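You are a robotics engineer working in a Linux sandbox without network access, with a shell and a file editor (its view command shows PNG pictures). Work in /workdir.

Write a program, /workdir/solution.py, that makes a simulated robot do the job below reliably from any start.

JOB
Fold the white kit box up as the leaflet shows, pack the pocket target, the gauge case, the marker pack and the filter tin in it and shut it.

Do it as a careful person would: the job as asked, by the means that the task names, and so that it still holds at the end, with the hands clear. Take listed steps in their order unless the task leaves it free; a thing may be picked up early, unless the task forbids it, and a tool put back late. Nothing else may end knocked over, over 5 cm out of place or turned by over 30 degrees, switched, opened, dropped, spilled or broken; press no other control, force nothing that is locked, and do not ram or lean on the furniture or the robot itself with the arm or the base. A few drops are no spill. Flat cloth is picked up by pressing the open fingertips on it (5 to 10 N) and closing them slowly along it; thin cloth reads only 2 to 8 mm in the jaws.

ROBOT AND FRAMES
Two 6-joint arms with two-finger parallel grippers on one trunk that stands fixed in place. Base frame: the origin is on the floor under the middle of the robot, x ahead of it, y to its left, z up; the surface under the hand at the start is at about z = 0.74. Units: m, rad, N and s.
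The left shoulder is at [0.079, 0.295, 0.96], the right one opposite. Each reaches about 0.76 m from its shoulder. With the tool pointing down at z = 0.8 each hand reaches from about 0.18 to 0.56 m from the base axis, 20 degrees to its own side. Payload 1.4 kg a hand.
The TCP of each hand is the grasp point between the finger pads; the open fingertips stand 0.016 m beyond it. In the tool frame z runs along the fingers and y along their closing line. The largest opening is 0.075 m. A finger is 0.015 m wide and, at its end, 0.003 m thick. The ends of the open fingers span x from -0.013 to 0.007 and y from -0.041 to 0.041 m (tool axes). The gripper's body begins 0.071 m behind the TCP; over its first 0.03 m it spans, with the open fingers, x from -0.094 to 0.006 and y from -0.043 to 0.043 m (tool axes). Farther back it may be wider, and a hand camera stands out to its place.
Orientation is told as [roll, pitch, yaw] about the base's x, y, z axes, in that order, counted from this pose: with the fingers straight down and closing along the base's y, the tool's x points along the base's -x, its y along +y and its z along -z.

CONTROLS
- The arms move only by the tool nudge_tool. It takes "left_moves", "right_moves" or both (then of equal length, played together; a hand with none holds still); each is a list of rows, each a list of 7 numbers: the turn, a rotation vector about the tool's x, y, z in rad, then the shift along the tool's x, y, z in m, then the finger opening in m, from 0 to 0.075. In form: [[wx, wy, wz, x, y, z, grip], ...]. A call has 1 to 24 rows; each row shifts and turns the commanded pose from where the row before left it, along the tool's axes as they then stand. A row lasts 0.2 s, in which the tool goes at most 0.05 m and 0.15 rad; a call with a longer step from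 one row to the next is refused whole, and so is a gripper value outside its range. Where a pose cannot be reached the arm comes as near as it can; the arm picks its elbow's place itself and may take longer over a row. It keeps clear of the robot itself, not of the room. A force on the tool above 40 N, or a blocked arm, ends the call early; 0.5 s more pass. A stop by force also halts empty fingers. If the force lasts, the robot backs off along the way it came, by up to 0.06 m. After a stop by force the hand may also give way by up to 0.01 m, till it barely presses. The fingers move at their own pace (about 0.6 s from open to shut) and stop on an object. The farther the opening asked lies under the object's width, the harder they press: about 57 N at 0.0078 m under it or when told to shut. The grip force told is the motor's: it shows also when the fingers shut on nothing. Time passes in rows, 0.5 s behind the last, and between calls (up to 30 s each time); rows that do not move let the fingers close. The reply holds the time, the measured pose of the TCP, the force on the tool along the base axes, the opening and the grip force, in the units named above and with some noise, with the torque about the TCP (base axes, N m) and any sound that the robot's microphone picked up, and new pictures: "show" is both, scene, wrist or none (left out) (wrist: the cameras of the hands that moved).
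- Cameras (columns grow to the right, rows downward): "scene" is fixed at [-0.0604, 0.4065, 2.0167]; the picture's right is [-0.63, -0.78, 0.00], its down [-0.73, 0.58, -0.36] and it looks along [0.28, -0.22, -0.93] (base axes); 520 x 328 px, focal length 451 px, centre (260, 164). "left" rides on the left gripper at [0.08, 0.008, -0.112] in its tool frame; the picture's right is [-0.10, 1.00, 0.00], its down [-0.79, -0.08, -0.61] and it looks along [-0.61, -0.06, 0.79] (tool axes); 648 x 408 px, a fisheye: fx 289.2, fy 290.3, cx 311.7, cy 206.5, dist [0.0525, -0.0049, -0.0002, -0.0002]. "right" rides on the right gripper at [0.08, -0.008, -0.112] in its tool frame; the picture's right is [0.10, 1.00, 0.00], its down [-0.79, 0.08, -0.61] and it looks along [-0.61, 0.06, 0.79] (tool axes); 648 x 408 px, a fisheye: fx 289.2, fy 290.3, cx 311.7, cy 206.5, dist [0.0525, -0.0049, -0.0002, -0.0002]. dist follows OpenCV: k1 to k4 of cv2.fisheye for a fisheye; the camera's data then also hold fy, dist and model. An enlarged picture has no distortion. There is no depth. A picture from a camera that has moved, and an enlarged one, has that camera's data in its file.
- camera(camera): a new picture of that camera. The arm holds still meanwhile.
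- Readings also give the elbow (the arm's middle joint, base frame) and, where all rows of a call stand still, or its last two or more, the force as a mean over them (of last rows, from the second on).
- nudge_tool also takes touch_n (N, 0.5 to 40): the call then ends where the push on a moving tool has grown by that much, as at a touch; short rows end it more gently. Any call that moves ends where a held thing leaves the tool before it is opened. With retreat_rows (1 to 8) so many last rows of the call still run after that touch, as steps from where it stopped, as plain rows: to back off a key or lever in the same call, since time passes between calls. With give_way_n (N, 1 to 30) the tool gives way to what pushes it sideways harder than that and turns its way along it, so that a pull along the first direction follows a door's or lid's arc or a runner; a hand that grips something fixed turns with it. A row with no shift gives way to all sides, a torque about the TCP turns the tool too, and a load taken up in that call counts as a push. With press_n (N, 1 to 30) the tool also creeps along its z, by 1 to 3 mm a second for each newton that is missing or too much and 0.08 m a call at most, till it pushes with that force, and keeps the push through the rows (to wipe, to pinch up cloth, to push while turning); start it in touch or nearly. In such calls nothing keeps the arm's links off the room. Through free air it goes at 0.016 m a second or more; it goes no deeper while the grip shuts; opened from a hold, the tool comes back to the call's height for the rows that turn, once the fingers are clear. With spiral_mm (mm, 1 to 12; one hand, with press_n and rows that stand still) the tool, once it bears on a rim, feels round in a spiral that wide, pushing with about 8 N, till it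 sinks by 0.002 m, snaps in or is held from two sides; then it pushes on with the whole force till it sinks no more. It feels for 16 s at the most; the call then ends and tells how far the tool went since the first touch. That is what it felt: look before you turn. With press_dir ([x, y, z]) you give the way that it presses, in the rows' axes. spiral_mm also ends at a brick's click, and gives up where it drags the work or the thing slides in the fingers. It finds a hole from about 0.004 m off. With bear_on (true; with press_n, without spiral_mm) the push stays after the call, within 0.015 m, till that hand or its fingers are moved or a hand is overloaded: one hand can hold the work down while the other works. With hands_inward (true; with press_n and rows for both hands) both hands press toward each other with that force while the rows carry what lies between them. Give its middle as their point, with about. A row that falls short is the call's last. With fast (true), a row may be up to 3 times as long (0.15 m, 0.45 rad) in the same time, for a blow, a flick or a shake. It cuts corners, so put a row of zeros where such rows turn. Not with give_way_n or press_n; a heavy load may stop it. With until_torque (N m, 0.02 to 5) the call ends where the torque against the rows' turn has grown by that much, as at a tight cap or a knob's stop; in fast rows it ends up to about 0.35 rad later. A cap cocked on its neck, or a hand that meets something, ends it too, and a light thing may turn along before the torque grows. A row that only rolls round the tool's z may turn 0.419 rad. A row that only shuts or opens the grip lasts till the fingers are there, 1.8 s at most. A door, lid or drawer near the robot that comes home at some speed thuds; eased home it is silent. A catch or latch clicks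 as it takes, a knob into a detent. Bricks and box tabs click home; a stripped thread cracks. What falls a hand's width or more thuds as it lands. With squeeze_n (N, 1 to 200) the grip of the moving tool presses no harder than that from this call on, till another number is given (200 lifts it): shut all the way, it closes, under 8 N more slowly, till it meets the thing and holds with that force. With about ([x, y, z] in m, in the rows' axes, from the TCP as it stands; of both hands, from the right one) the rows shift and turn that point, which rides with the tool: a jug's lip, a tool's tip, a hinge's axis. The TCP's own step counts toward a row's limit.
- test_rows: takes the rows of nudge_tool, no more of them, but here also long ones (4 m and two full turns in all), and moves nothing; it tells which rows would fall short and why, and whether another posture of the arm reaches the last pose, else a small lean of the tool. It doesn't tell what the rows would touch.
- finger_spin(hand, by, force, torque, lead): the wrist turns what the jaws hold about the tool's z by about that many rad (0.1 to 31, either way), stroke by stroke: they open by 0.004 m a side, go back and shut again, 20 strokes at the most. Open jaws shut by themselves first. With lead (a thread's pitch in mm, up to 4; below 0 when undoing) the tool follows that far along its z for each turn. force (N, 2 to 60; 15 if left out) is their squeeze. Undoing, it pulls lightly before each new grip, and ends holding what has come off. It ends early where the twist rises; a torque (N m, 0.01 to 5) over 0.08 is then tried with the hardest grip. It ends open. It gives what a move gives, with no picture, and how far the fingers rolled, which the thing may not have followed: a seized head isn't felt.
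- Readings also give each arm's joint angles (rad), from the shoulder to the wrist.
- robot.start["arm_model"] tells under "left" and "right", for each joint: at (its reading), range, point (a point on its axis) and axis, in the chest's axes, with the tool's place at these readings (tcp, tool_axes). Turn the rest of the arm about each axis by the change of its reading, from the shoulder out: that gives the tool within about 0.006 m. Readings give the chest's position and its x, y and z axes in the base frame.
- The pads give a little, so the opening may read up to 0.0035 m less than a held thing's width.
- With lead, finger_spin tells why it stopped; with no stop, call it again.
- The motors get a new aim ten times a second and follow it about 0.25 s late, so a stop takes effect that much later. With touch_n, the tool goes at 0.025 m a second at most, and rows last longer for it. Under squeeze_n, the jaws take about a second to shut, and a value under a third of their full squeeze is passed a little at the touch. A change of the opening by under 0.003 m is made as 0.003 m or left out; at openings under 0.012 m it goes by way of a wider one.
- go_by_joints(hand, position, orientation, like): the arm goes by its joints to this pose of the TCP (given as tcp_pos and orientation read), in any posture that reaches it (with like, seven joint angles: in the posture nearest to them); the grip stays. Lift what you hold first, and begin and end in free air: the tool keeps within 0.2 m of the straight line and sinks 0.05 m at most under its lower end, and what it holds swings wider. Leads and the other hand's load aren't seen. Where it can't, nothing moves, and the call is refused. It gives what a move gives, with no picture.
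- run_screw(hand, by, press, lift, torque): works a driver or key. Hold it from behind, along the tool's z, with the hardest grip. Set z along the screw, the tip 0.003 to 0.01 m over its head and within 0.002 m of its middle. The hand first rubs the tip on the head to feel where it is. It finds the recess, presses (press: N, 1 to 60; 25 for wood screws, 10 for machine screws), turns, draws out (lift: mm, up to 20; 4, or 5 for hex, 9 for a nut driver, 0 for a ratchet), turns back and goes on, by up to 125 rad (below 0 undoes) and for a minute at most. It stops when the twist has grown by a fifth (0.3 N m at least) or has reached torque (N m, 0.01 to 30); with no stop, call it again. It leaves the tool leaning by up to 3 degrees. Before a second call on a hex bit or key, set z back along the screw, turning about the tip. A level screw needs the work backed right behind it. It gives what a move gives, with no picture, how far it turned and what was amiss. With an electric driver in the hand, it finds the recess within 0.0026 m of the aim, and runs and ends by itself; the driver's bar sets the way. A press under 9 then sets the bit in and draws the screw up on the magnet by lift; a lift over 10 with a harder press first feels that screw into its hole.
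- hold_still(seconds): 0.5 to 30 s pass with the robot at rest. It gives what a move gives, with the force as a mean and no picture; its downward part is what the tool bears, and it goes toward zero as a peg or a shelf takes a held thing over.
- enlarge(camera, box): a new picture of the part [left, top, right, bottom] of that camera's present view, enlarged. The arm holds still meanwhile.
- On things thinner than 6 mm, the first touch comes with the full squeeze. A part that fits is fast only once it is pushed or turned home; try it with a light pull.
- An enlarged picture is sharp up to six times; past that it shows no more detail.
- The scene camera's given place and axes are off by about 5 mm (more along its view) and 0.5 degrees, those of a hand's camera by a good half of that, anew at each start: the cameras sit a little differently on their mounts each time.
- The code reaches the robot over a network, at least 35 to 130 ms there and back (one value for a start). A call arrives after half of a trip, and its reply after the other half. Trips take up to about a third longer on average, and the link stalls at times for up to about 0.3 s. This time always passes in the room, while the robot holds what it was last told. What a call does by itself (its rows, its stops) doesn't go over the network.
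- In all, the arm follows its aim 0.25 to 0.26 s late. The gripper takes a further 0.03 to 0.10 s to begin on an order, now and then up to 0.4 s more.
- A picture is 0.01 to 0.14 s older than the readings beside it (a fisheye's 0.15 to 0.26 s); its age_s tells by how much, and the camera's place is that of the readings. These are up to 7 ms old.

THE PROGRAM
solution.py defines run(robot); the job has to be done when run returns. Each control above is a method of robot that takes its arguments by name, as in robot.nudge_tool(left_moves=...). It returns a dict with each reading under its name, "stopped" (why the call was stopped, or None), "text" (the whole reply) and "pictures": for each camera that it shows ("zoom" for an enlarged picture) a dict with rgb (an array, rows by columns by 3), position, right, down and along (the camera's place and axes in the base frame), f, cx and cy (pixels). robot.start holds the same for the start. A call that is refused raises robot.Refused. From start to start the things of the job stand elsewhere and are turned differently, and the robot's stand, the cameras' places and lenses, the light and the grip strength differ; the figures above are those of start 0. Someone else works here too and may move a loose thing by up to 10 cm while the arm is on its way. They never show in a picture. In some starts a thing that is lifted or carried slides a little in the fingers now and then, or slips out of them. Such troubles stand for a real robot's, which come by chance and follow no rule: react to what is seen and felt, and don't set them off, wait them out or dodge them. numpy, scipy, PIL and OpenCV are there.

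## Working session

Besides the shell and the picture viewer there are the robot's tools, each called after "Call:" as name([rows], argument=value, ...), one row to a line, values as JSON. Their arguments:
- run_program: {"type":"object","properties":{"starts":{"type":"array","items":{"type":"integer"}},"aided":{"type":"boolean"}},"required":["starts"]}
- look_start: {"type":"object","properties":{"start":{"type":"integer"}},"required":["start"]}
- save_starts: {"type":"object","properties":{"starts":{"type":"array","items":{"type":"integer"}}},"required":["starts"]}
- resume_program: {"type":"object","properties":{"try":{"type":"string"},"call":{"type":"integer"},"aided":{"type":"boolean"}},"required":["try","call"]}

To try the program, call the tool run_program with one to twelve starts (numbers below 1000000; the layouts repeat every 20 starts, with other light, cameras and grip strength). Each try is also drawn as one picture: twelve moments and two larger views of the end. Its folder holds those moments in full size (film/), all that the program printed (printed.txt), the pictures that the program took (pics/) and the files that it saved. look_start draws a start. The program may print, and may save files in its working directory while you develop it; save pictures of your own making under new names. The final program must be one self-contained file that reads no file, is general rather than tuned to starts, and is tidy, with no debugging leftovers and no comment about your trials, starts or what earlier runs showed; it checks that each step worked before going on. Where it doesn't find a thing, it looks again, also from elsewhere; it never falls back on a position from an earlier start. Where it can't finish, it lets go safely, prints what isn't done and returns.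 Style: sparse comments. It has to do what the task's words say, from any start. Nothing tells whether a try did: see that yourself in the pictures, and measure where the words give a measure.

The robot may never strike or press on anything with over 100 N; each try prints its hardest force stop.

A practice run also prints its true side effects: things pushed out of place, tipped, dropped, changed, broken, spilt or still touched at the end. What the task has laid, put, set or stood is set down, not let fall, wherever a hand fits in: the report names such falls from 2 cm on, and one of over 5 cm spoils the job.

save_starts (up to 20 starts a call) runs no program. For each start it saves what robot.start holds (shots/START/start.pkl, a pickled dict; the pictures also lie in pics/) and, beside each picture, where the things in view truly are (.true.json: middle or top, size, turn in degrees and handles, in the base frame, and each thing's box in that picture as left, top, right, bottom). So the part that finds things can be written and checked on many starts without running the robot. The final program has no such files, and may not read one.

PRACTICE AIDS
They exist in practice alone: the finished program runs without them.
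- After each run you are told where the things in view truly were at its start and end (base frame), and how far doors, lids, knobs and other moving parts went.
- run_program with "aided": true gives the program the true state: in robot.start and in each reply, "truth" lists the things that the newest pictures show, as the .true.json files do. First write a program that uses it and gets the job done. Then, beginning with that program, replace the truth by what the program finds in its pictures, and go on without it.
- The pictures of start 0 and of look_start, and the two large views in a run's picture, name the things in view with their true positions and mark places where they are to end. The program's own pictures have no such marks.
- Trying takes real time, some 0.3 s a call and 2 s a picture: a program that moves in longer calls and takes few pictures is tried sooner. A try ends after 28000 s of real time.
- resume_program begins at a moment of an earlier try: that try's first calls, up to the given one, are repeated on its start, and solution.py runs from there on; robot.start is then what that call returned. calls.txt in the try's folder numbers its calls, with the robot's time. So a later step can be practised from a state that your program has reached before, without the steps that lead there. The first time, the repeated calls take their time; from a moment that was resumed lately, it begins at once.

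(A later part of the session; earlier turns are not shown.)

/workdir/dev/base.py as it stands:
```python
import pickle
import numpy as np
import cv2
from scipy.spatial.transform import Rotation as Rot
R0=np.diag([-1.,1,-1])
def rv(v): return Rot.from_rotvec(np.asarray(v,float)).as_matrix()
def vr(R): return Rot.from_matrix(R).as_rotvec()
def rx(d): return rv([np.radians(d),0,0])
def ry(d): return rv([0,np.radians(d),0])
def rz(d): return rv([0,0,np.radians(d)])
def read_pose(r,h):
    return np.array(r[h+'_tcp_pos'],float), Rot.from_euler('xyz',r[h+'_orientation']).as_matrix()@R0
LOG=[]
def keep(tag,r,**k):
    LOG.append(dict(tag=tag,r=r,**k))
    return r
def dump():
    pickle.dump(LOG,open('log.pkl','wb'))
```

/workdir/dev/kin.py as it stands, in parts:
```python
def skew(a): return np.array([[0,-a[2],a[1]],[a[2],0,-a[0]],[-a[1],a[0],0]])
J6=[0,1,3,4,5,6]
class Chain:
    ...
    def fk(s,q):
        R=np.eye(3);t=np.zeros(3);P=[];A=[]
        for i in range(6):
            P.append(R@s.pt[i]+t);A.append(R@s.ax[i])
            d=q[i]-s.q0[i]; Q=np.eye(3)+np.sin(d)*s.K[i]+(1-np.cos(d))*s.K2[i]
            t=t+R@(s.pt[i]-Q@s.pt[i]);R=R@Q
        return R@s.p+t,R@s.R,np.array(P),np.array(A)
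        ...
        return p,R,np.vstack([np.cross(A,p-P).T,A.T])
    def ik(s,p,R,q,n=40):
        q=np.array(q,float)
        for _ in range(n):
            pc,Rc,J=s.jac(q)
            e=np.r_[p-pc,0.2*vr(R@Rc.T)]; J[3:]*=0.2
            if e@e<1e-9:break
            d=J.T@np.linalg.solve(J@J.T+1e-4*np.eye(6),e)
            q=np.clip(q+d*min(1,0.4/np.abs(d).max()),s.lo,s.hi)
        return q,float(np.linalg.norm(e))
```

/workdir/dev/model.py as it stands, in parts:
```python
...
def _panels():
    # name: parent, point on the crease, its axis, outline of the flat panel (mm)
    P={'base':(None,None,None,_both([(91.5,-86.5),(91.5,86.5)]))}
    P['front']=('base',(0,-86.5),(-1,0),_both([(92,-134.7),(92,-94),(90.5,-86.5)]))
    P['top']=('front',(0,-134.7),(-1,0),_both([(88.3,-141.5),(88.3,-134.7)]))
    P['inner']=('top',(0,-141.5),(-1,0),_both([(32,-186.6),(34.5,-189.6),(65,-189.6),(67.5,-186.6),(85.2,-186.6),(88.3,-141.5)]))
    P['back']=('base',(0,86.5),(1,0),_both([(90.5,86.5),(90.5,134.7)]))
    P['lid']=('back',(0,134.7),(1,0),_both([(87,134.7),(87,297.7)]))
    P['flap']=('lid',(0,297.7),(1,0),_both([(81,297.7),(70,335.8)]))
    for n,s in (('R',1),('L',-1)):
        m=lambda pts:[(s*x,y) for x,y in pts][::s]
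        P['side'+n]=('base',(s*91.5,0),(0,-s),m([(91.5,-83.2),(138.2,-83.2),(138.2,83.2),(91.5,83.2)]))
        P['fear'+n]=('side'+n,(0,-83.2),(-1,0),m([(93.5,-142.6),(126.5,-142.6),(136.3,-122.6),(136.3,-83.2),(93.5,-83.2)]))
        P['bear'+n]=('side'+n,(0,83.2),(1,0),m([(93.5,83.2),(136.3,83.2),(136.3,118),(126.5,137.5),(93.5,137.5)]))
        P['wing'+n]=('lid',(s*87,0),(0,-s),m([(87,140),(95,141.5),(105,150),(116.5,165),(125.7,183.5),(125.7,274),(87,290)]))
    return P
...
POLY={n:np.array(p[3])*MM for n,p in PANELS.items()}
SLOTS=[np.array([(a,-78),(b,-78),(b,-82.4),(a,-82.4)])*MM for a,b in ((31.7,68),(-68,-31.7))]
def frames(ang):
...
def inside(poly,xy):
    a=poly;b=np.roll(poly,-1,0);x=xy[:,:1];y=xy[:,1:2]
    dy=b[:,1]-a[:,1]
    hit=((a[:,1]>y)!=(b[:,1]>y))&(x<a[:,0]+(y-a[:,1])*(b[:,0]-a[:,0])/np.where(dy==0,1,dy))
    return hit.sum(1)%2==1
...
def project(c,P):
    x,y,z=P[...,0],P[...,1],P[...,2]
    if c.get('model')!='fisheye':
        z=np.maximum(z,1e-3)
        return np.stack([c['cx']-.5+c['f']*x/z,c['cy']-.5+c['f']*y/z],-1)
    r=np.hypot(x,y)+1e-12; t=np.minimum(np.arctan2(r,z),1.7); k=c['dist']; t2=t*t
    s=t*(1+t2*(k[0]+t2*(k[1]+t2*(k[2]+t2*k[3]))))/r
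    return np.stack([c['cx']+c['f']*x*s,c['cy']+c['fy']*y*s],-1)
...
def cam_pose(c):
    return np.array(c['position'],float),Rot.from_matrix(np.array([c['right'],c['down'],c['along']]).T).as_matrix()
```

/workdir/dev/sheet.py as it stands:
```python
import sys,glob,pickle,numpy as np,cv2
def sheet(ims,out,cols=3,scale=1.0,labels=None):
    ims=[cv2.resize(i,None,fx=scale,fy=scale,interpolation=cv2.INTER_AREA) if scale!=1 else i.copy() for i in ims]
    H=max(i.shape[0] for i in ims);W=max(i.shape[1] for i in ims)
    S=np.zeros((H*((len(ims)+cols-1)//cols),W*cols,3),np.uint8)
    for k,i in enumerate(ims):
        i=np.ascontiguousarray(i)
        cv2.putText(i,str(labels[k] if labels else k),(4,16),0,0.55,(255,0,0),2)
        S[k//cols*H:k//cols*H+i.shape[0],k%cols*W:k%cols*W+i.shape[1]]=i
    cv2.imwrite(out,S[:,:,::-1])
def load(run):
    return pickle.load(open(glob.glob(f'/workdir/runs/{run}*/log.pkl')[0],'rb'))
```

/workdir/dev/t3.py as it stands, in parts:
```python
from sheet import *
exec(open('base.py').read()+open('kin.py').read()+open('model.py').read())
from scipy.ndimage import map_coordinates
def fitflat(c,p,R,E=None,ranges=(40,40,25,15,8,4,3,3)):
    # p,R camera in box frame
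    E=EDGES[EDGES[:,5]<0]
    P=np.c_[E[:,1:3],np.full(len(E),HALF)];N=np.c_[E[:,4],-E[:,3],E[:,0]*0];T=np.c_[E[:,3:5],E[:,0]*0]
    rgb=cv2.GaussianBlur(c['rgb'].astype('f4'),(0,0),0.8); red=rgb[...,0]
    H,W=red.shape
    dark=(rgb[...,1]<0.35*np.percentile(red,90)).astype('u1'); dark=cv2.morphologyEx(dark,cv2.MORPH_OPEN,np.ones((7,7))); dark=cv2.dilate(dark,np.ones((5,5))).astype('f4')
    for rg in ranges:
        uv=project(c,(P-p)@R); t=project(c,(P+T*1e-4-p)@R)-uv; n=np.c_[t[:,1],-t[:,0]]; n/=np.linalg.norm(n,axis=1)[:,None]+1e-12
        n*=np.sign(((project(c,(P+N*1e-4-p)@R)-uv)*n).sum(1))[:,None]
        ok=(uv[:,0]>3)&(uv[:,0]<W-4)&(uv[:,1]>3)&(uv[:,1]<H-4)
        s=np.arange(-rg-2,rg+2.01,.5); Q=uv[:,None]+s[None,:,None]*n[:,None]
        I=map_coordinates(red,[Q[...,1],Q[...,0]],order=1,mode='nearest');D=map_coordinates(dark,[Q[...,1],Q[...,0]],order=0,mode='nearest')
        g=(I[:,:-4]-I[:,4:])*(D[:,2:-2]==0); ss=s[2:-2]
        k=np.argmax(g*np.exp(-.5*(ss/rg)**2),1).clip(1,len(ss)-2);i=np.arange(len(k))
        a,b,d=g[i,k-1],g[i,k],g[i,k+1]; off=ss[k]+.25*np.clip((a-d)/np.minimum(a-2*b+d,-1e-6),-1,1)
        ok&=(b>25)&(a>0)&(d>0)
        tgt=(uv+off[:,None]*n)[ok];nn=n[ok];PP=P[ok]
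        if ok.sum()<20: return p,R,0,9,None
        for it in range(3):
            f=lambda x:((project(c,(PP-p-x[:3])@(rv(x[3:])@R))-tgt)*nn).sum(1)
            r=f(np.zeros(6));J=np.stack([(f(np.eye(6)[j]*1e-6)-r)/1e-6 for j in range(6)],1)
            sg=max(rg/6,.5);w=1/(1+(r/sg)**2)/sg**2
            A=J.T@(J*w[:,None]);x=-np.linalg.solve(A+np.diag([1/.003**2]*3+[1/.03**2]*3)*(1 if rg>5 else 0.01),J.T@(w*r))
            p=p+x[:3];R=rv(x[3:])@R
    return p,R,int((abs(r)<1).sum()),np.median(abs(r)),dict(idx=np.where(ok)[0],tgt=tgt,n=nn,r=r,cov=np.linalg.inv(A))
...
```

```bash
cd /workdir/dev && python3 - <<'E'
s=open('model.py').read()
for a,b in [("(92,-134.7),(92,-94),(90.5,-86.5)","(92.5,-134.7),(92.5,-94),(91.2,-86.5)"),("(88.3,-141.5),(88.3,-134.7)","(88.7,-141.5),(88.7,-134.7)"),
("(32,-186.6),(34.5,-189.6),(65,-189.6),(67.5,-186.6),(85.2,-186.6),(88.3,-141.5)","(32,-187.1),(34.5,-190.1),(65.5,-190.1),(68,-187.1),(85.7,-187.1),(88.7,-141.5)"),
("(90.5,86.5),(90.5,134.7)","(91.1,86.5),(91.1,134.7)"),("(87,134.7),(87,297.7)","(87.3,134.7),(87.3,297.5)"),("(81,297.7),(70,335.8)","(81.6,297.5),(70.3,335.8)"),
("(138.2,-83.2),(138.2,83.2)","(139,-83.2),(139,83.2)"),("(93.5,-142.6),(126.5,-142.6),(136.3,-122.6),(136.3,-83.2),(93.5,-83.2)","(94,-142.9),(127.2,-142.9),(137.1,-122.8),(137.1,-83.2),(94,-83.2)"),
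("(93.5,83.2),(136.3,83.2),(136.3,118),(126.5,137.5),(93.5,137.5)","(93.8,83.2),(137.1,83.2),(137.1,118.3),(127,138.4),(93.8,138.4)"),
("(87,140),(95,141.5),(105,150),(116.5,165),(125.7,183.5),(125.7,274),(87,290)","(87.3,140),(95,141.8),(105.4,149.6),(116.7,164.8),(126.4,183.8),(126.4,274),(87.3,290)"),
("(a,-78),(b,-78),(b,-82.4),(a,-82.4)","(a,-77.5),(b,-77.5),(b,-81.5),(a,-81.5)"),("((31.7,68),(-68,-31.7))","((32,68),(-68,-32))")]:
    assert a in s,a
    s=s.replace(a,b)
open('model.py','w').write(s)
s=open('t3.py').read()
s=s.replace("uv+off[:,None]*n","uv+(off[:,None]+.37)*n")
open('t3.py','w').write(s)
E
python3 t3.py >/dev/null; cat > t5.py <<'E'
from t3 import *
from scipy.optimize import least_squares
np.set_printoptions(suppress=True,linewidth=200,precision=2)
L=load('006');out=[o for o in pickle.load(open('fit006.pkl','rb')) if o[4]>110]
B=np.array([0.436,0.157,0.7415]);RB=rz(168.2)
for h in('left','right'):
    ch=Chain(L[0]['r'],h);D=[]
    for i,hh,p,R,n,med,inf in out:
        if hh!=h: continue
        r=L[i]['r'];t,Rt=read_pose(r,h);q=np.array(r[h+'_joint angles'])[J6]
        q2,_=ch.ik(t,Rt,q)
        c=r['pictures'][h];pc,Rc=cam_pose(c)
        # gravity torque
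        pp,RR,P,A=ch.fk(q2)
        com=[(P[1]+P[2])/2,(P[2]+P[3])/2,(P[3]+P[4])/2,(P[4]+P[5])/2,pp+RR@[-.044,0,-.1]];m=[1.4,1.0,.45,.4,.65]
        tau=np.array([sum(A[j]@np.cross(com[k]-P[j],[0,0,-9.81*m[k]]) for k in range(5) if k+1>=j) for j in range(6)])
        D.append(dict(i=i,q=q2,dq=q2-q,tau=tau,pt=Rt.T@(pc-t),Rt=Rt.T@Rc,p=p,R=R,W=np.linalg.inv(np.linalg.cholesky(inf['cov']+np.diag([.0003**2]*3+[.001**2]*3))),prev=np.sign(q-np.array([e for e in L[:i] if h+'_joint angles' in e['r']][-1]['r'][h+'_joint angles'])[J6])))
    print(h,'fk mismatch deg',np.degrees(np.abs([d['dq'] for d in D]).max(0)))
    for name,use in (('offs',[0]),('offs+sag',[0,1]),('offs+sign',[0,2]),('offs+sag+sign',[0,1,2]),('all',[0,1,2,3])):
        def pred(x,d):
            k=x[10:].reshape(4,6)*np.isin(np.arange(4),use)[:,None]
            p,R,_,_=ch.fk(d['q']+k[0]+k[1]*d['tau']+k[2]*np.tanh(d['tau']/.05)+k[3]*d['prev'])
            pc=p+R@(d['pt']+x[:3]);Rc=R@rv(x[3:6])@d['Rt']
            Rb=RB@rv([0,0,x[9]]);b=B+x[6:9]
            e=np.r_[Rb.T@(pc-b)-d['p'],vr(Rb.T@Rc@d['R'].T)]
            return e,e[:3]+np.cross(e[3:],Rb.T@(p-pc))
        sig=np.r_[[.003]*3,[.006]*3,.0005,.0005,.0002,.003,[.1]*6,[.05]*6,[.03]*6,[.02]*6]
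        s=least_squares(lambda x:np.concatenate([d['W']@pred(x,d)[0] for d in D]+[x/sig]),np.zeros(34),x_scale=sig)
        e=np.array([pred(s.x,d)[1] for d in D])*1000;er=np.degrees([pred(s.x,d)[0][3:] for d in D])
        print(' ',name,'cost',round(s.cost),'tip rms',e.std(0),'max',abs(e).max(),'rot',er.std(0));print('     cam',s.x[:3]*1000,np.degrees(s.x[3:6]),*[np.degrees(s.x[10:].reshape(4,6)[u]) for u in use])
    print(np.array([d['tau'] for d in D]).min(0),np.array([d['tau'] for d in D]).max(0))
E
python3 t5.py
```

```text
left fk mismatch deg [0.09 0.08 0.1  0.22 0.17 0.09]
  offs cost 196 tip rms [0.67 0.87 0.71] max 1.5660161175533411 rot [0.13 0.17 0.13]
     cam [ 3.12  0.72 -5.28] [ 0.2  -0.01 -0.01] [ 1.02 -1.5   1.86 -3.6   1.25 -0.8 ]
  offs+sag cost 151 tip rms [0.57 0.82 0.66] max 2.127864732629261 rot [0.12 0.14 0.12]
     cam [ 3.22  0.7  -4.48] [ 0.18 -0.04 -0.01] [ 1.01 -2.42  2.   -3.49  1.24 -0.8 ] [ 0.    0.1  -0.01  0.07  0.35  0.05]
  offs+sign cost 195 tip rms [0.66 0.88 0.73] max 1.5708889174077483 rot [0.12 0.17 0.12]
     cam [ 3.12  0.7  -5.21] [ 0.2  -0.01 -0.01] [ 1.02 -1.39  1.72 -3.29  1.25 -0.8 ] [ 0.   -0.13  0.15 -0.3   0.03  0.58]
  offs+sag+sign cost 151 tip rms [0.57 0.82 0.66] max 2.131641307732188 rot [0.12 0.14 0.12]
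     cam [ 3.22  0.7  -4.47] [ 0.18 -0.04 -0.01] [ 1.01 -2.22  1.84 -3.2   1.23 -0.8 ] [ 0.    0.1  -0.01  0.07  0.25  0.05] [-0.   -0.2   0.16 -0.29  0.02  0.35]
  all cost 120 tip rms [0.53 0.62 0.62] max 2.034227236490742 rot [0.12 0.14 0.09]
     cam [ 3.28  0.73 -4.77] [ 0.17 -0.06 -0.01] [ 1.04 -1.97  1.77 -3.36  1.28 -0.77] [-0.    0.07 -0.    0.18  0.15  0.05] [-0.   -0.18  0.15 -0.3   0.08  0.36] [-0.08  0.02 -0.02  0.03  0.01 -0.02]
[ 0.    4.69  0.26  0.75 -0.21 -0.  ] [0.   8.07 5.82 1.37 0.23 0.  ]
right fk mismatch deg [0.1  0.11 0.16 0.14 0.11 0.15]
  offs cost 1170 tip rms [1.51 1.64 1.02] max 3.4637226131592094 rot [0.23 0.23 0.19]
     cam [-3.23  0.13  0.06] [0.06 0.1  0.03] [-1.74  1.14  0.3   4.19  0.1  -1.26]
  offs+sag cost 879 tip rms [1.49 1.39 0.74] max 3.0288064198637046 rot [0.17 0.15 0.18]
     cam [-3.39 -0.08  1.92] [0.04 0.13 0.02] [-1.75  1.47 -2.03  4.25  0.08 -1.3 ] [ 0.   -0.04  0.43  0.4   1.46  0.21]
  offs+sign cost 1093 tip rms [1.48 1.68 0.98] max 3.580399090643536 rot [0.22 0.19 0.17]
     cam [-3.26  0.09  1.1 ] [0.03 0.1  0.03] [-1.75  0.96  0.19  4.22  0.1  -1.27] [-0.    0.09  0.02  0.19  0.17  1.98]
  offs+sag+sign cost 876 tip rms [1.49 1.38 0.73] max 3.0707916748148643 rot [0.17 0.15 0.17]
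     cam [-3.4  -0.07  1.94] [0.03 0.12 0.02] [-1.74  1.35 -1.86  4.26  0.11 -1.29] [ 0.   -0.04  0.43  0.4   0.04  0.19] [-0.    0.12 -0.17 -0.01  0.18  1.35]
  all cost 594 tip rms [0.97 0.91 0.69] max 2.9111679685374825 rot [0.16 0.13 0.17]
     cam [-3.08 -0.04  1.15] [0.04 0.08 0.01] [-1.72  1.72 -2.71  4.34  0.11 -1.23] [-0.   -0.04  0.52  0.29  0.12 -0.2 ] [ 0.    0.15 -0.24 -0.01  0.11 -1.45] [-0.21 -0.04  0.05 -0.06 -0.1  -0.04]
[ 0.    6.09  4.25 -0.08 -0.13 -0.  ] [ 0.   11.92  5.7   0.9   0.19  0.  ]
```

```bash
cd /workdir/dev && cat > head.py <<'E'
import numpy as np
import cv2
from scipy.ndimage import map_coordinates
from scipy.optimize import least_squares
from scipy.spatial.transform import Rotation as Rot

R0 = np.diag([-1., 1, -1])
TABLE = 0.74
UP = np.array([0., 0, 1])


def rv(v):
    return Rot.from_rotvec(np.asarray(v, float)).as_matrix()


def vr(R):
    return Rot.from_matrix(R).as_rotvec()


def rx(deg):
    return rv([np.radians(deg), 0, 0])


def ry(deg):
    return rv([0, np.radians(deg), 0])


def rz(deg):
    return rv([0, 0, np.radians(deg)])


def read_pose(r, h):
    return np.array(r[h + '_tcp_pos'], float), Rot.from_euler('xyz', r[h + '_orientation']).as_matrix() @ R0


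E
cat > track.py <<'E'
HINGES=NAMES[1:]
def _below(n,h):
    return n is not None and (n==h or _below(PANELS[n][0],h))
MOVES=np.array([[_below(n,h) for h in HINGES] for n in NAMES])
def hidden(F,eye,P,own,far=1.0,skip=()):
    """Whether a panel cuts the lines from the eye through the points P, before `far` times their length."""
    out=np.zeros(len(P),bool)
    for k,n in enumerate(NAMES):
        if n in skip: continue
        R,t=F[n]; e=(eye-t)@R; Q=(P-t)@R
        dz=e[2]-Q[:,2]; s=(e[2]-np.sign(e[2])*HALF)/np.where(np.abs(dz)<1e-9,1e-9,dz)
        m=(s>0)&(s<far)&(own!=k)
        if m.any(): out[m]|=inside(POLY[n],e[:2]+s[m,None]*(Q[m,:2]-e[:2]))
    return out
class View:
    def __init__(s,c):
        s.c={k:v for k,v in c.items() if k!='rgb'}
        rgb=cv2.GaussianBlur(c['rgb'].astype('f4'),(0,0),0.8)
        s.red=rgb[...,0]; s.white=np.percentile(s.red,90)
        dark=(rgb[...,1]<0.36*s.white).astype('u1')
        s.dark=cv2.dilate(cv2.morphologyEx(dark,cv2.MORPH_OPEN,np.ones((11,11))),np.ones((5,5)))
def model_edges(ang,eye):
    F=frames(ang); k=EDGES[:,0].astype(int)
    R=np.array([F[n][0] for n in NAMES]); t=np.array([F[n][1] for n in NAMES])
    face=np.sign(((eye-t)*R[:,:,2]).sum(1))
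    P=t[k]+np.einsum('nij,nj->ni',R[k],np.c_[EDGES[:,1:3],face[k]*HALF])
    T=np.einsum('nij,nj->ni',R[k][:,:,:2],EDGES[:,3:5])
    N=np.einsum('nij,nj->ni',R[k][:,:,:2],np.c_[EDGES[:,4],-EDGES[:,3]])
    V=eye-P; V/=np.linalg.norm(V,axis=1)[:,None]
    ok=(EDGES[:,5]<0)&(np.abs((V*R[k][:,:,2]).sum(1))>0.15)&~hidden(F,eye,P,k,0.995)
    on_card=hidden(F,eye,P+N*MM,k,9.)
    ok&=~on_card|((V*N).sum(1)>0.15)
    return F,P[ok],T[ok],N[ok],k[ok]
def track(view,p,R,cov,ang,sig,ranges):
    """Fit the camera's pose in the box frame, and the creases named in sig, to the card's edges."""
    c=view.c; H,W=view.red.shape; free=list(sig); ang=dict(ang); col=[HINGES.index(n) for n in free]
    prior=np.zeros((6+len(free),)*2); prior[:6,:6]=np.linalg.inv(cov)
    prior[6:,6:]=np.diag([np.radians(sig[n])**-2 for n in free])
    x=np.zeros(len(prior)); out=None
    for rg in ranges:
        F,P,T,N,k=model_edges(ang,p)
        uv=project(c,(P-p)@R)
        ok=(uv[:,0]>3)&(uv[:,0]<W-4)&(uv[:,1]>3)&(uv[:,1]<H-4)
        P,T,N,k,uv=P[ok],T[ok],N[ok],k[ok],uv[ok]
        if len(P)<12: return None
        G=np.stack([project(c,(P+d*1e-5-p)@R)-uv for d in np.eye(3)],-1)/1e-5
        t=np.einsum('nij,nj->ni',G,T); n=np.c_[t[:,1],-t[:,0]]; n/=np.linalg.norm(n,axis=1)[:,None]+1e-12
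        n*=np.sign((np.einsum('nij,nj->ni',G,N)*n).sum(1))[:,None]
        s=np.arange(-rg-2,rg+2.01,.5); Q=uv[:,None]+s[None,:,None]*n[:,None]
        I=map_coordinates(view.red,[Q[...,1],Q[...,0]],order=1,mode='nearest')
        D=map_coordinates(view.dark,[Q[...,1],Q[...,0]],order=0,mode='nearest')
        g=(I[:,:-4]-I[:,4:])*(D[:,2:-2]==0); s=s[2:-2]
        j=np.argmax(g*np.exp(-.5*(s/rg)**2),1).clip(1,len(s)-2); i=np.arange(len(j))
        a,b,d=g[i,j-1],g[i,j],g[i,j+1]
        off=s[j]+.25*np.clip((a-d)/np.minimum(a-2*b+d,-1e-6),-1,1)+.37
        seen=D[:,D.shape[1]//2]==0
        ok=(b>0.1*view.white)&(a>0)&(d>0)
        if ok.sum()<12: return None
        g=np.einsum('ni,nij->nj',n,G)
        J=[-g,-np.cross(P-p,g)]
        for h,m in zip(free,col):
            par,pt,ax,_=PANELS[h]; Rp,tp=F[par]
            J.append(((np.cross(Rp@[ax[0],ax[1],0],P-tp-Rp@[pt[0]*MM,pt[1]*MM,0])*g).sum(1)*MOVES[k,m])[:,None])
        J=np.hstack(J); dx=np.zeros(len(x)); sg=max(rg/5,.6)
        for _ in range(5):
            r=off-J@dx; w=ok/(1+(r/sg)**2)**(1 if rg>5 else 2)/sg**2/3
            A=J.T@(J*w[:,None]); dx=np.linalg.solve(A+prior,J.T@(w*off)-prior@x)
        x+=dx; p=p+dx[:3]; R=rv(dx[3:6])@R
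        for h,d in zip(free,dx[6:]): ang[h]=ang.get(h,0.)+np.degrees(d)
        good=ok&(np.abs(off-J@dx)<1.2)
        post=np.linalg.inv(A+prior)
        out=dict(p=p,R=R,ang=ang,cov=post[:6,:6],sig=dict(zip(free,np.degrees(np.sqrt(np.diag(post)[6:])))),
                 good=int(good.sum()),seen=int(seen.sum()),
                 hits={n:(int(good[k==i].sum()),int(seen[k==i].sum())) for i,n in enumerate(NAMES)})
    return out
E
cat > arm.py <<'E'
CAL_SIG=np.r_[[.05]*6,[.004,.006,.012,.02],[.003],[.003]*3,[.006]*3,[.002]*2]
LINK_MASS=np.array([1.4,1.0,.45,.4,.65])
class Arm:
    """One arm: its readings, its commanded pose, and a model of where the tool truly is."""
    def __init__(s,start,h):
        s.h=h; s.ch=Chain(start,h); s.cal=np.zeros(len(CAL_SIG))
        s.q=np.array(start[h+'_joint angles'])[J6]; s.way=0.
        s.read(start); s.cmd=read_pose(start,h); s.grip=start[h+'_opening']
        pc,Rc=cam_pose(start['pictures'][h]); p,R=s.cmd
        s.mount=(R.T@(pc-p),R.T@Rc)
    def read(s,r):
        if s.h+'_tcp_pos' not in r: return
        q=s.ch.ik(*read_pose(r,s.h),np.array(r[s.h+'_joint angles'])[J6])[0]
        s.way=float(np.clip(s.way+(q[0]-s.q[0])/0.01,-1,1)); s.q=q
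        s.force=np.array(r[s.h+'_contact_force']); s.opening=r[s.h+'_opening']
    def load(s,q):
        p,R,P,A=s.ch.fk(q)
        com=np.vstack([(P[1:5]+P[2:6])/2,p+R@[-.044,0,-.1]])
        m=np.cumsum((com*LINK_MASS[:,None])[::-1],0)[::-1]-np.cumsum(LINK_MASS[::-1])[::-1,None]*P[1:]
        return -9.81*(A[1:5,0]*m[:4,1]-A[1:5,1]*m[:4,0])-[7.5,4.5,.6,0]
    def slip(s,q,cal,way=0.,load=None):
        d=cal[:6].copy(); d[1:5]+=cal[6:10]*(s.load(q) if load is None else load); d[0]+=cal[10]*way
        return d
    def true(s,q=None,cal=None,way=None,load=None):
        q=s.q if q is None else q; cal=s.cal if cal is None else cal
        p,R,_,_=s.ch.fk(q+s.slip(q,cal,s.way if way is None else way,load))
        Q=np.eye(3)+skew([cal[17],cal[18],0])
        return s.ch.pt[0]+Q@(p-s.ch.pt[0]),Q@R
    def camera(s,q=None,cal=None,way=None,load=None):
        cal=s.cal if cal is None else cal
        p,R=s.true(q,cal,way,load)
        return p+R@(s.mount[0]+cal[11:14]),R@rv(cal[14:17])@s.mount[1]
    def solve(s,p,R,q=None):
        """Joint readings at which the tool truly has this pose, and how far that falls short."""
        q=s.q if q is None else q
        Q=rv([-s.cal[17],-s.cal[18],0]); p=s.ch.pt[0]+Q@(p-s.ch.pt[0]); R=Q@R
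        d=s.slip(q,s.cal)
        qt,e=s.ch.ik(p,R,q+d,free=True)
        q=qt-s.slip(qt-d,s.cal)
        return q,e+0.2*np.maximum(0,np.maximum(s.ch.lo+.03-q,q-s.ch.hi+.03)).sum()+0.2*max(0,0.42-q[2])
def calibrate(arms,shots,box):
    """Fit both arms' errors and the blank's pose to camera poses seen on the flat blank."""
    n=len(CAL_SIG); hs=list(arms)
    def res(x):
        out=[x[:2*n]]; b=np.r_[x[-3:-1],TABLE+HALF]; Rb=rv([0,0,x[-1]])
        for h,q,way,load,p,R,W in shots:
            i=hs.index(h)*n
            pc,Rc=arms[h].camera(q,x[i:i+n]*CAL_SIG,way,load)
            out.append(W@np.r_[Rb.T@(pc-b)-p,vr(Rb.T@Rc@R.T)])
        return np.concatenate(out)
    x=np.r_[np.concatenate([arms[h].cal/CAL_SIG for h in hs]),box]
    f=least_squares(res,x,x_scale=np.r_[np.ones(2*n),.02,.02,.05],loss='soft_l1',f_scale=2,max_nfev=12)
    for i,h in enumerate(hs): arms[h].cal=f.x[i*n:i*n+n]*CAL_SIG
    return f.x[-3:],f.fun[2*n:].reshape(-1,6)
E
python3 - <<'E'
s=open('/workdir/dev/kin.py').read()
s=s.replace("def ik(s,p,R,q,n=40):","def ik(s,p,R,q,n=40,free=False):").replace("q=np.clip(q+d*min(1,0.4/np.abs(d).max()),s.lo,s.hi)","q=np.clip(q+d*min(1,0.4/np.abs(d).max()),s.lo-0.3*free,s.hi+0.3*free)")
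open('/workdir/dev/kin.py','w').write(s)
E
cat > lib.py <<'E'
from sheet import *
for f in ('head','kin','model','track','arm'): exec(open(f'/workdir/dev/{f}.py').read())
np.set_printoptions(suppress=True,linewidth=200,precision=2)
E
cat > t6.py <<'E'
from lib import *
import time
L=load('006');arms={h:Arm(L[0]['r'],h) for h in('left','right')}
box=np.array([0.436,0.157,np.radians(168)]);shots=[]
for i,e in enumerate(L):
    for a in arms.values():a.read(e['r'])
    if i<11 or i in(32,33) :continue
    h,c=list(e['r']['pictures'].items())[0];a=arms[h]
    pc,Rc=a.camera();Rb=rv([0,0,box[2]]);b=np.r_[box[:2],TABLE+HALF]
    t0=time.time()
    f=track(View(c),Rb.T@(pc-b),Rb.T@Rc,np.diag([.02**2]*3+[.06**2]*3),{},{},(40,40,25,15,8,4,3))
    if f is None or f['good']<80: continue
    t,Rt=a.true();dt=b+Rb@f['p']+Rb@f['R']@Rc.T@(t-pc)-t
    shots.append((h,a.q,a.way,a.load(a.q),f['p'],f['R'],np.linalg.inv(np.linalg.cholesky(f['cov']+np.diag([.0006**2]*3+[.002**2]*3)))))
    t1=time.time()
    box,r=calibrate(arms,shots,box)
    print(i,h,f['good'],f['seen'],'pred err',dt*1000,'box',box[:2]*1000,round(np.degrees(box[2]),2),round(t1-t0,2),round(time.time()-t1,2))
for a in arms.values():print(a.cal/CAL_SIG)
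E
python3 t6.py | cut -c1-150
```

```text
11 left 247 251 pred err [-4.6  -5.89 10.93] box [450.14 158.96] 168.04 0.08 0.11
12 left 215 217 pred err [ 0.58  1.37 -0.31] box [451.9  163.68] 168.85 0.08 0.14
13 left 238 238 pred err [ 1.03 -1.29  0.75] box [452.94 163.79] 169.07 0.08 0.15
14 left 181 181 pred err [-1.59 -1.4  -2.13] box [448.47 164.61] 168.86 0.07 0.41
15 left 261 261 pred err [0.77 0.84 0.68] box [449.65 164.37] 168.98 0.08 0.21
16 left 156 157 pred err [-1.13  1.11 -0.65] box [448.75 163.28] 168.83 0.05 0.22
18 left 163 164 pred err [ 0.32 -1.27  0.2 ] box [447.66 163.66] 168.92 0.05 0.37
19 left 102 102 pred err [-0.69  0.77  1.01] box [447.87 163.61] 168.92 0.04 0.24
20 left 201 216 pred err [-0.98  1.09  0.69] box [446.51 163.27] 168.93 0.05 0.57
21 left 190 190 pred err [-0.48  0.52  0.32] box [446.36 163.19] 168.9 0.09 0.59
22 left 180 180 pred err [ 0.17  0.34 -0.52] box [446.4  163.11] 168.87 0.1 0.65
23 left 207 207 pred err [ 0.22  0.2  -0.3 ] box [446.33 163.09] 168.84 0.08 0.64
24 left 168 177 pred err [-0.24 -0.4  -0.07] box [446.12 163.07] 168.85 0.08 1.03
25 left 141 141 pred err [ 0.29 -0.61  1.24] box [446.2  163.03] 168.83 0.08 0.71
26 left 203 203 pred err [-0.65  0.75 -0.2 ] box [446.55 163.06] 168.83 0.05 1.02
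27 left 158 158 pred err [0.22 0.5  0.1 ] box [446.46 163.1 ] 168.83 0.05 0.74
28 left 158 159 pred err [0.16 0.08 0.13] box [446.45 163.1 ] 168.82 0.06 0.49
29 left 127 127 pred err [-0.42 -1.23  1.08] box [446.24 163.26] 168.86 0.05 0.71
30 left 283 304 pred err [-0.42  0.83  0.18] box [446.63 163.15] 168.92 0.07 0.83
31 left 190 206 pred err [-0.64  0.72 -0.28] box [446.69 163.03] 168.94 0.05 0.6
34 right 292 305 pred err [ 23.42 -14.03  -9.56] box [437.94 143.86] 165.99 0.06 2.13
35 right 309 346 pred err [ 3.15 -1.76  3.83] box [436.96 138.43] 165.24 0.08 1.19
36 right 296 301 pred err [-0.71  2.45 -1.02] box [437.76 140.2 ] 165.52 0.07 1.03
37 right 323 334 pred err [ 2.95 -1.98 -2.24] box [437.52 139.17] 165.41 0.06 1.25
38 right 311 321 pred err [ 0.    1.91 -1.32] box [437.22 138.44] 165.3 0.13 1.87
39 right 471 482 pred err [ 1.23 -0.71 -0.87] box [436.79 137.65] 165.16 0.13 2.29
40 right 358 364 pred err [ 0.37 -0.19  0.38] box [436.74 137.58] 165.14 0.12 1.96
41 right 337 353 pred err [ 0.5  -1.35  0.14] box [436.94 138.24] 165.22 0.14 1.64
42 right 338 342 pred err [-1.18  1.06 -0.39] box [437.03 138.27] 165.25 0.13 1.71
43 right 358 376 pred err [ 0.87  0.57 -0.49] box [437.08 138.5 ] 165.27 0.13 1.59
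44 right 322 333 pred err [-0.11  0.95 -0.06] box [436.94 138.2 ] 165.22 0.08 1.5
45 right 343 384 pred err [0.3  0.81 0.85] box [436.95 138.12] 165.22 0.13 1.7
46 right 344 346 pred err [-0.75 -1.87 -1.12] box [436.92 138.18] 165.22 0.09 1.73
47 right 351 356 pred err [-0.1  -0.38  0.82] box [437.   138.55] 165.25 0.12 1.24
48 right 336 348 pred err [-1.88  1.65  0.41] box [436.83 137.95] 165.18 0.08 1.1
49 right 411 437 pred err [0.48 1.23 0.6 ] box [436.81 137.89] 165.18 0.07 2.42
50 right 395 416 pred err [-0.14  0.87 -0.18] box [436.82 137.93] 165.18 0.12 1.63
51 right 430 446 pred err [-0.46  1.16  0.05] box [436.8  137.69] 165.16 0.11 2.02
52 right 296 297 pred err [-0.66  0.87  0.67] box [436.75 137.56] 165.15 0.1 1.83
53 right 221 222 pred err [-0.54  0.54 -0.33] box [436.77 137.53] 165.15 0.09 2.27
54 right 225 225 pred err [-0.48  0.32 -0.41] box [436.78 137.56] 165.15 0.06 2.33
55 right 215 217 pred err [-0.22  0.37 -0.56] box [436.8  137.63] 165.16 0.08 1.67
[ 1.33 -0.39  0.43 -1.15  0.46 -0.24  0.38  0.02  0.21  0.73 -0.56  1.05  0.11 -1.04  0.34  0.12  0.02 -0.06 -0.72]
[-1.11  0.43  0.24  1.43 -0.16 -0.35 -0.23  0.95  0.48  1.36 -1.07 -0.77 -0.21  0.47 -0.11  0.24  0.02 -1.57 -5.96]
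```

```bash
cd /workdir/dev && cat > t5.py <<'E'
from lib import *
L=load('006');arms={h:Arm(L[0]['r'],h) for h in('left','right')}
out=[o for o in pickle.load(open('fit006.pkl','rb')) if o[4]>110]
B=np.array([0.436,0.157,0.7415]);RB=rz(168.2)
groups=dict(off=[.05]*6,camt=[.003]*3,camr=[.006]*3,yaw=[.003],sag=[.004,.006,.012,.02],back=[.005]*6,baset=[.006]*3,baser=[.015]*2,link=[.003]*2,gain=[.02]*6,sgn=[.01]*6,tw=[.01]*2,ecc=[.01]*12)
for h in('left','right'):
    a=Arm(L[0]['r'],h);ch=a.ch;D=[];O={o[0]:o for o in out if o[1]==h};way=np.zeros(6)
    for i,e in enumerate(L):
        q0=a.q.copy();a.read(e['r']);way=np.clip(way+(a.q-q0)/.01,-1,1)
        if i in O:
            _,_,p,R,n,med,inf=O[i]
            D.append(dict(q=a.q,tau=a.load(a.q),way=way,p=p,R=R,W=np.linalg.inv(np.linalg.cholesky(inf['cov']+np.diag([.0003**2]*3+[.001**2]*3)))))
    b0=['off','camt','camr','yaw','sag']
    for extra in ([],['baset'],['baser'],['link'],['gain'],['back'],['sgn'],['tw'],['ecc'],['baset','baser','back'],['gain','back'],['ecc','back'],list(groups)[5:]):
        use=b0+extra;sig=np.concatenate([groups[g] for g in use])
        def unp(x):
            k={g:np.zeros(len(v)) for g,v in groups.items()};j=0
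            for g in use:k[g]=x[j:j+len(groups[g])]*groups[g];j+=len(groups[g])
            return k
        def pred(k,d):
            q=d['q']+k['off']+k['back']*d['way']+k['gain']*(d['q']-[0,.5,1.8,.5,1.57,0])+k['ecc'][:6]*np.sin(d['q'])+k['ecc'][6:]*np.cos(d['q']);q[1:5]+=k['sag']*d['tau']+k['sgn'][1:5]*np.tanh((d['tau']+[7.5,4.5,.6,0])/.05)
            p,R,P,A=ch.fk(q)
            for j in(0,1):
                u=P[2+j]-P[1+j];u/=np.linalg.norm(u);Q=rv(u*k['tw'][j]);p=P[2+j]+Q@(p-P[2+j])+u*k['link'][j];R=Q@R
            Q=rv(np.r_[k['baser'],0]);p=ch.pt[0]+Q@(p-ch.pt[0])+k['baset'];R=Q@R
            pc=p+R@(a.mount[0]+k['camt']);Rc=R@rv(k['camr'])@a.mount[1]
            Rb=RB@rv([0,0,k['yaw'][0]])
            e=np.r_[Rb.T@(pc-B)-d['p'],vr(Rb.T@Rc@d['R'].T)]
            return e,e[:3]+np.cross(e[3:],Rb.T@(p-pc))
        def res(x):
            k=unp(x);return np.concatenate([d['W']@pred(k,d)[0] for d in D]+[x])
        s=least_squares(res,np.zeros(len(sig)),max_nfev=8);k=unp(s.x)
        e=np.array([pred(k,d)[1] for d in D])*1000
        print(h,extra,'cost',round(s.cost),'tip',e.std(0),*[k[g]*1000 for g in extra[:3] if len(extra)<4])
E
python3 t5.py
```

```text
left [] cost 219 tip [0.73 1.03 0.97]
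left ['baset'] cost 119 tip [0.54 0.8  0.61] [-8.08 -1.24  0.1 ]
left ['baser'] cost 219 tip [0.73 1.03 0.96] [ 0.28 -0.34]
left ['link'] cost 180 tip [0.67 0.97 0.7 ] [-4.8  -2.39]
left ['gain'] cost 141 tip [0.57 0.88 0.64] [ 5.29 36.36 -1.79  5.82  6.81 -0.29]
left ['back'] cost 192 tip [0.66 0.9  0.88] [-0.93  1.5  -0.15  1.54  0.83 -0.25]
left ['sgn'] cost 219 tip [0.73 1.03 0.97] [ 0.   -1.11  1.57 -2.52  0.38  0.  ]
left ['tw'] cost 215 tip [0.73 0.97 0.99] [ 1.51 -1.68]
left ['ecc'] cost 139 tip [0.59 0.88 0.61] [ 4.55 32.88 -3.65  5.01 13.98  0.96  4.56 -7.56  5.46  2.   -6.67  1.85]
left ['baset', 'baser', 'back'] cost 79 tip [0.49 0.52 0.56] [-10.14  -0.81   1.28] [ 0.55 -6.65] [-2.04  0.25 -0.37  0.62 -0.06 -0.49]
left ['gain', 'back'] cost 114 tip [0.56 0.65 0.61] [11.75 35.12 -1.99  4.77  4.97 -0.15] [-1.8   0.32 -0.12  0.82  0.11  0.22]
left ['ecc', 'back'] cost 117 tip [0.56 0.66 0.59] [10.86 31.47 -5.52  2.32  8.43  0.67  1.47 -8.46  8.46  3.2  -4.3   1.24] [-1.72  0.44 -0.1   0.84  0.08  0.22]
left ['back', 'baset', 'baser', 'link', 'gain', 'sgn', 'tw', 'ecc'] cost 65 tip [0.52 0.47 0.59]
right [] cost 1851 tip [2.92 2.29 1.24]
right ['baset'] cost 483 tip [1.04 1.21 0.71] [22.4   3.59 -4.1 ]
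right ['baser'] cost 1697 tip [2.96 2.1  1.04] [ -4.02 -15.71]
right ['link'] cost 1392 tip [2.47 2.39 0.96] [4.22 6.48]
right ['gain'] cost 1013 tip [1.31 1.43 1.2 ] [-37.74 -30.29  25.44  32.69 -14.75   0.36]
right ['back'] cost 1286 tip [2.09 1.62 1.2 ] [-5.03 -0.69  1.57 -0.99 -2.03 -1.08]
right ['sgn'] cost 1848 tip [2.92 2.29 1.24] [-0.    2.65 -2.5  -0.02  2.99  0.  ]
right ['tw'] cost 1766 tip [2.73 2.46 1.23] [-0.26 -9.26]
right ['ecc'] cost 996 tip [1.27 1.41 1.16] [-39.01 -31.4   -2.07  32.73  27.27   1.72  13.73   6.75 -25.12 -12.54  10.63   3.17]
right ['baset', 'baser', 'back'] cost 141 tip [0.57 0.54 0.38] [21.92  1.22 -4.72] [ -2.03 -17.15] [-3.41 -0.48  0.53 -0.68 -1.33 -0.62]
right ['gain', 'back'] cost 875 tip [1.12 1.19 1.16] [-27.96 -19.17  27.57  36.86  -8.43  -0.1 ] [-2.41 -0.87  0.57 -2.04 -1.56 -0.12]
right ['ecc', 'back'] cost 859 tip [1.14 1.17 1.08] [-36.03 -31.04  -7.57  26.02  22.36   1.83   3.43  -4.73 -26.27 -25.53   5.87   2.33] [-2.31 -0.91  0.86 -2.2  -1.68 -0.95]
right ['back', 'baset', 'baser', 'link', 'gain', 'sgn', 'tw', 'ecc'] cost 93 tip [0.47 0.28 0.31]
```

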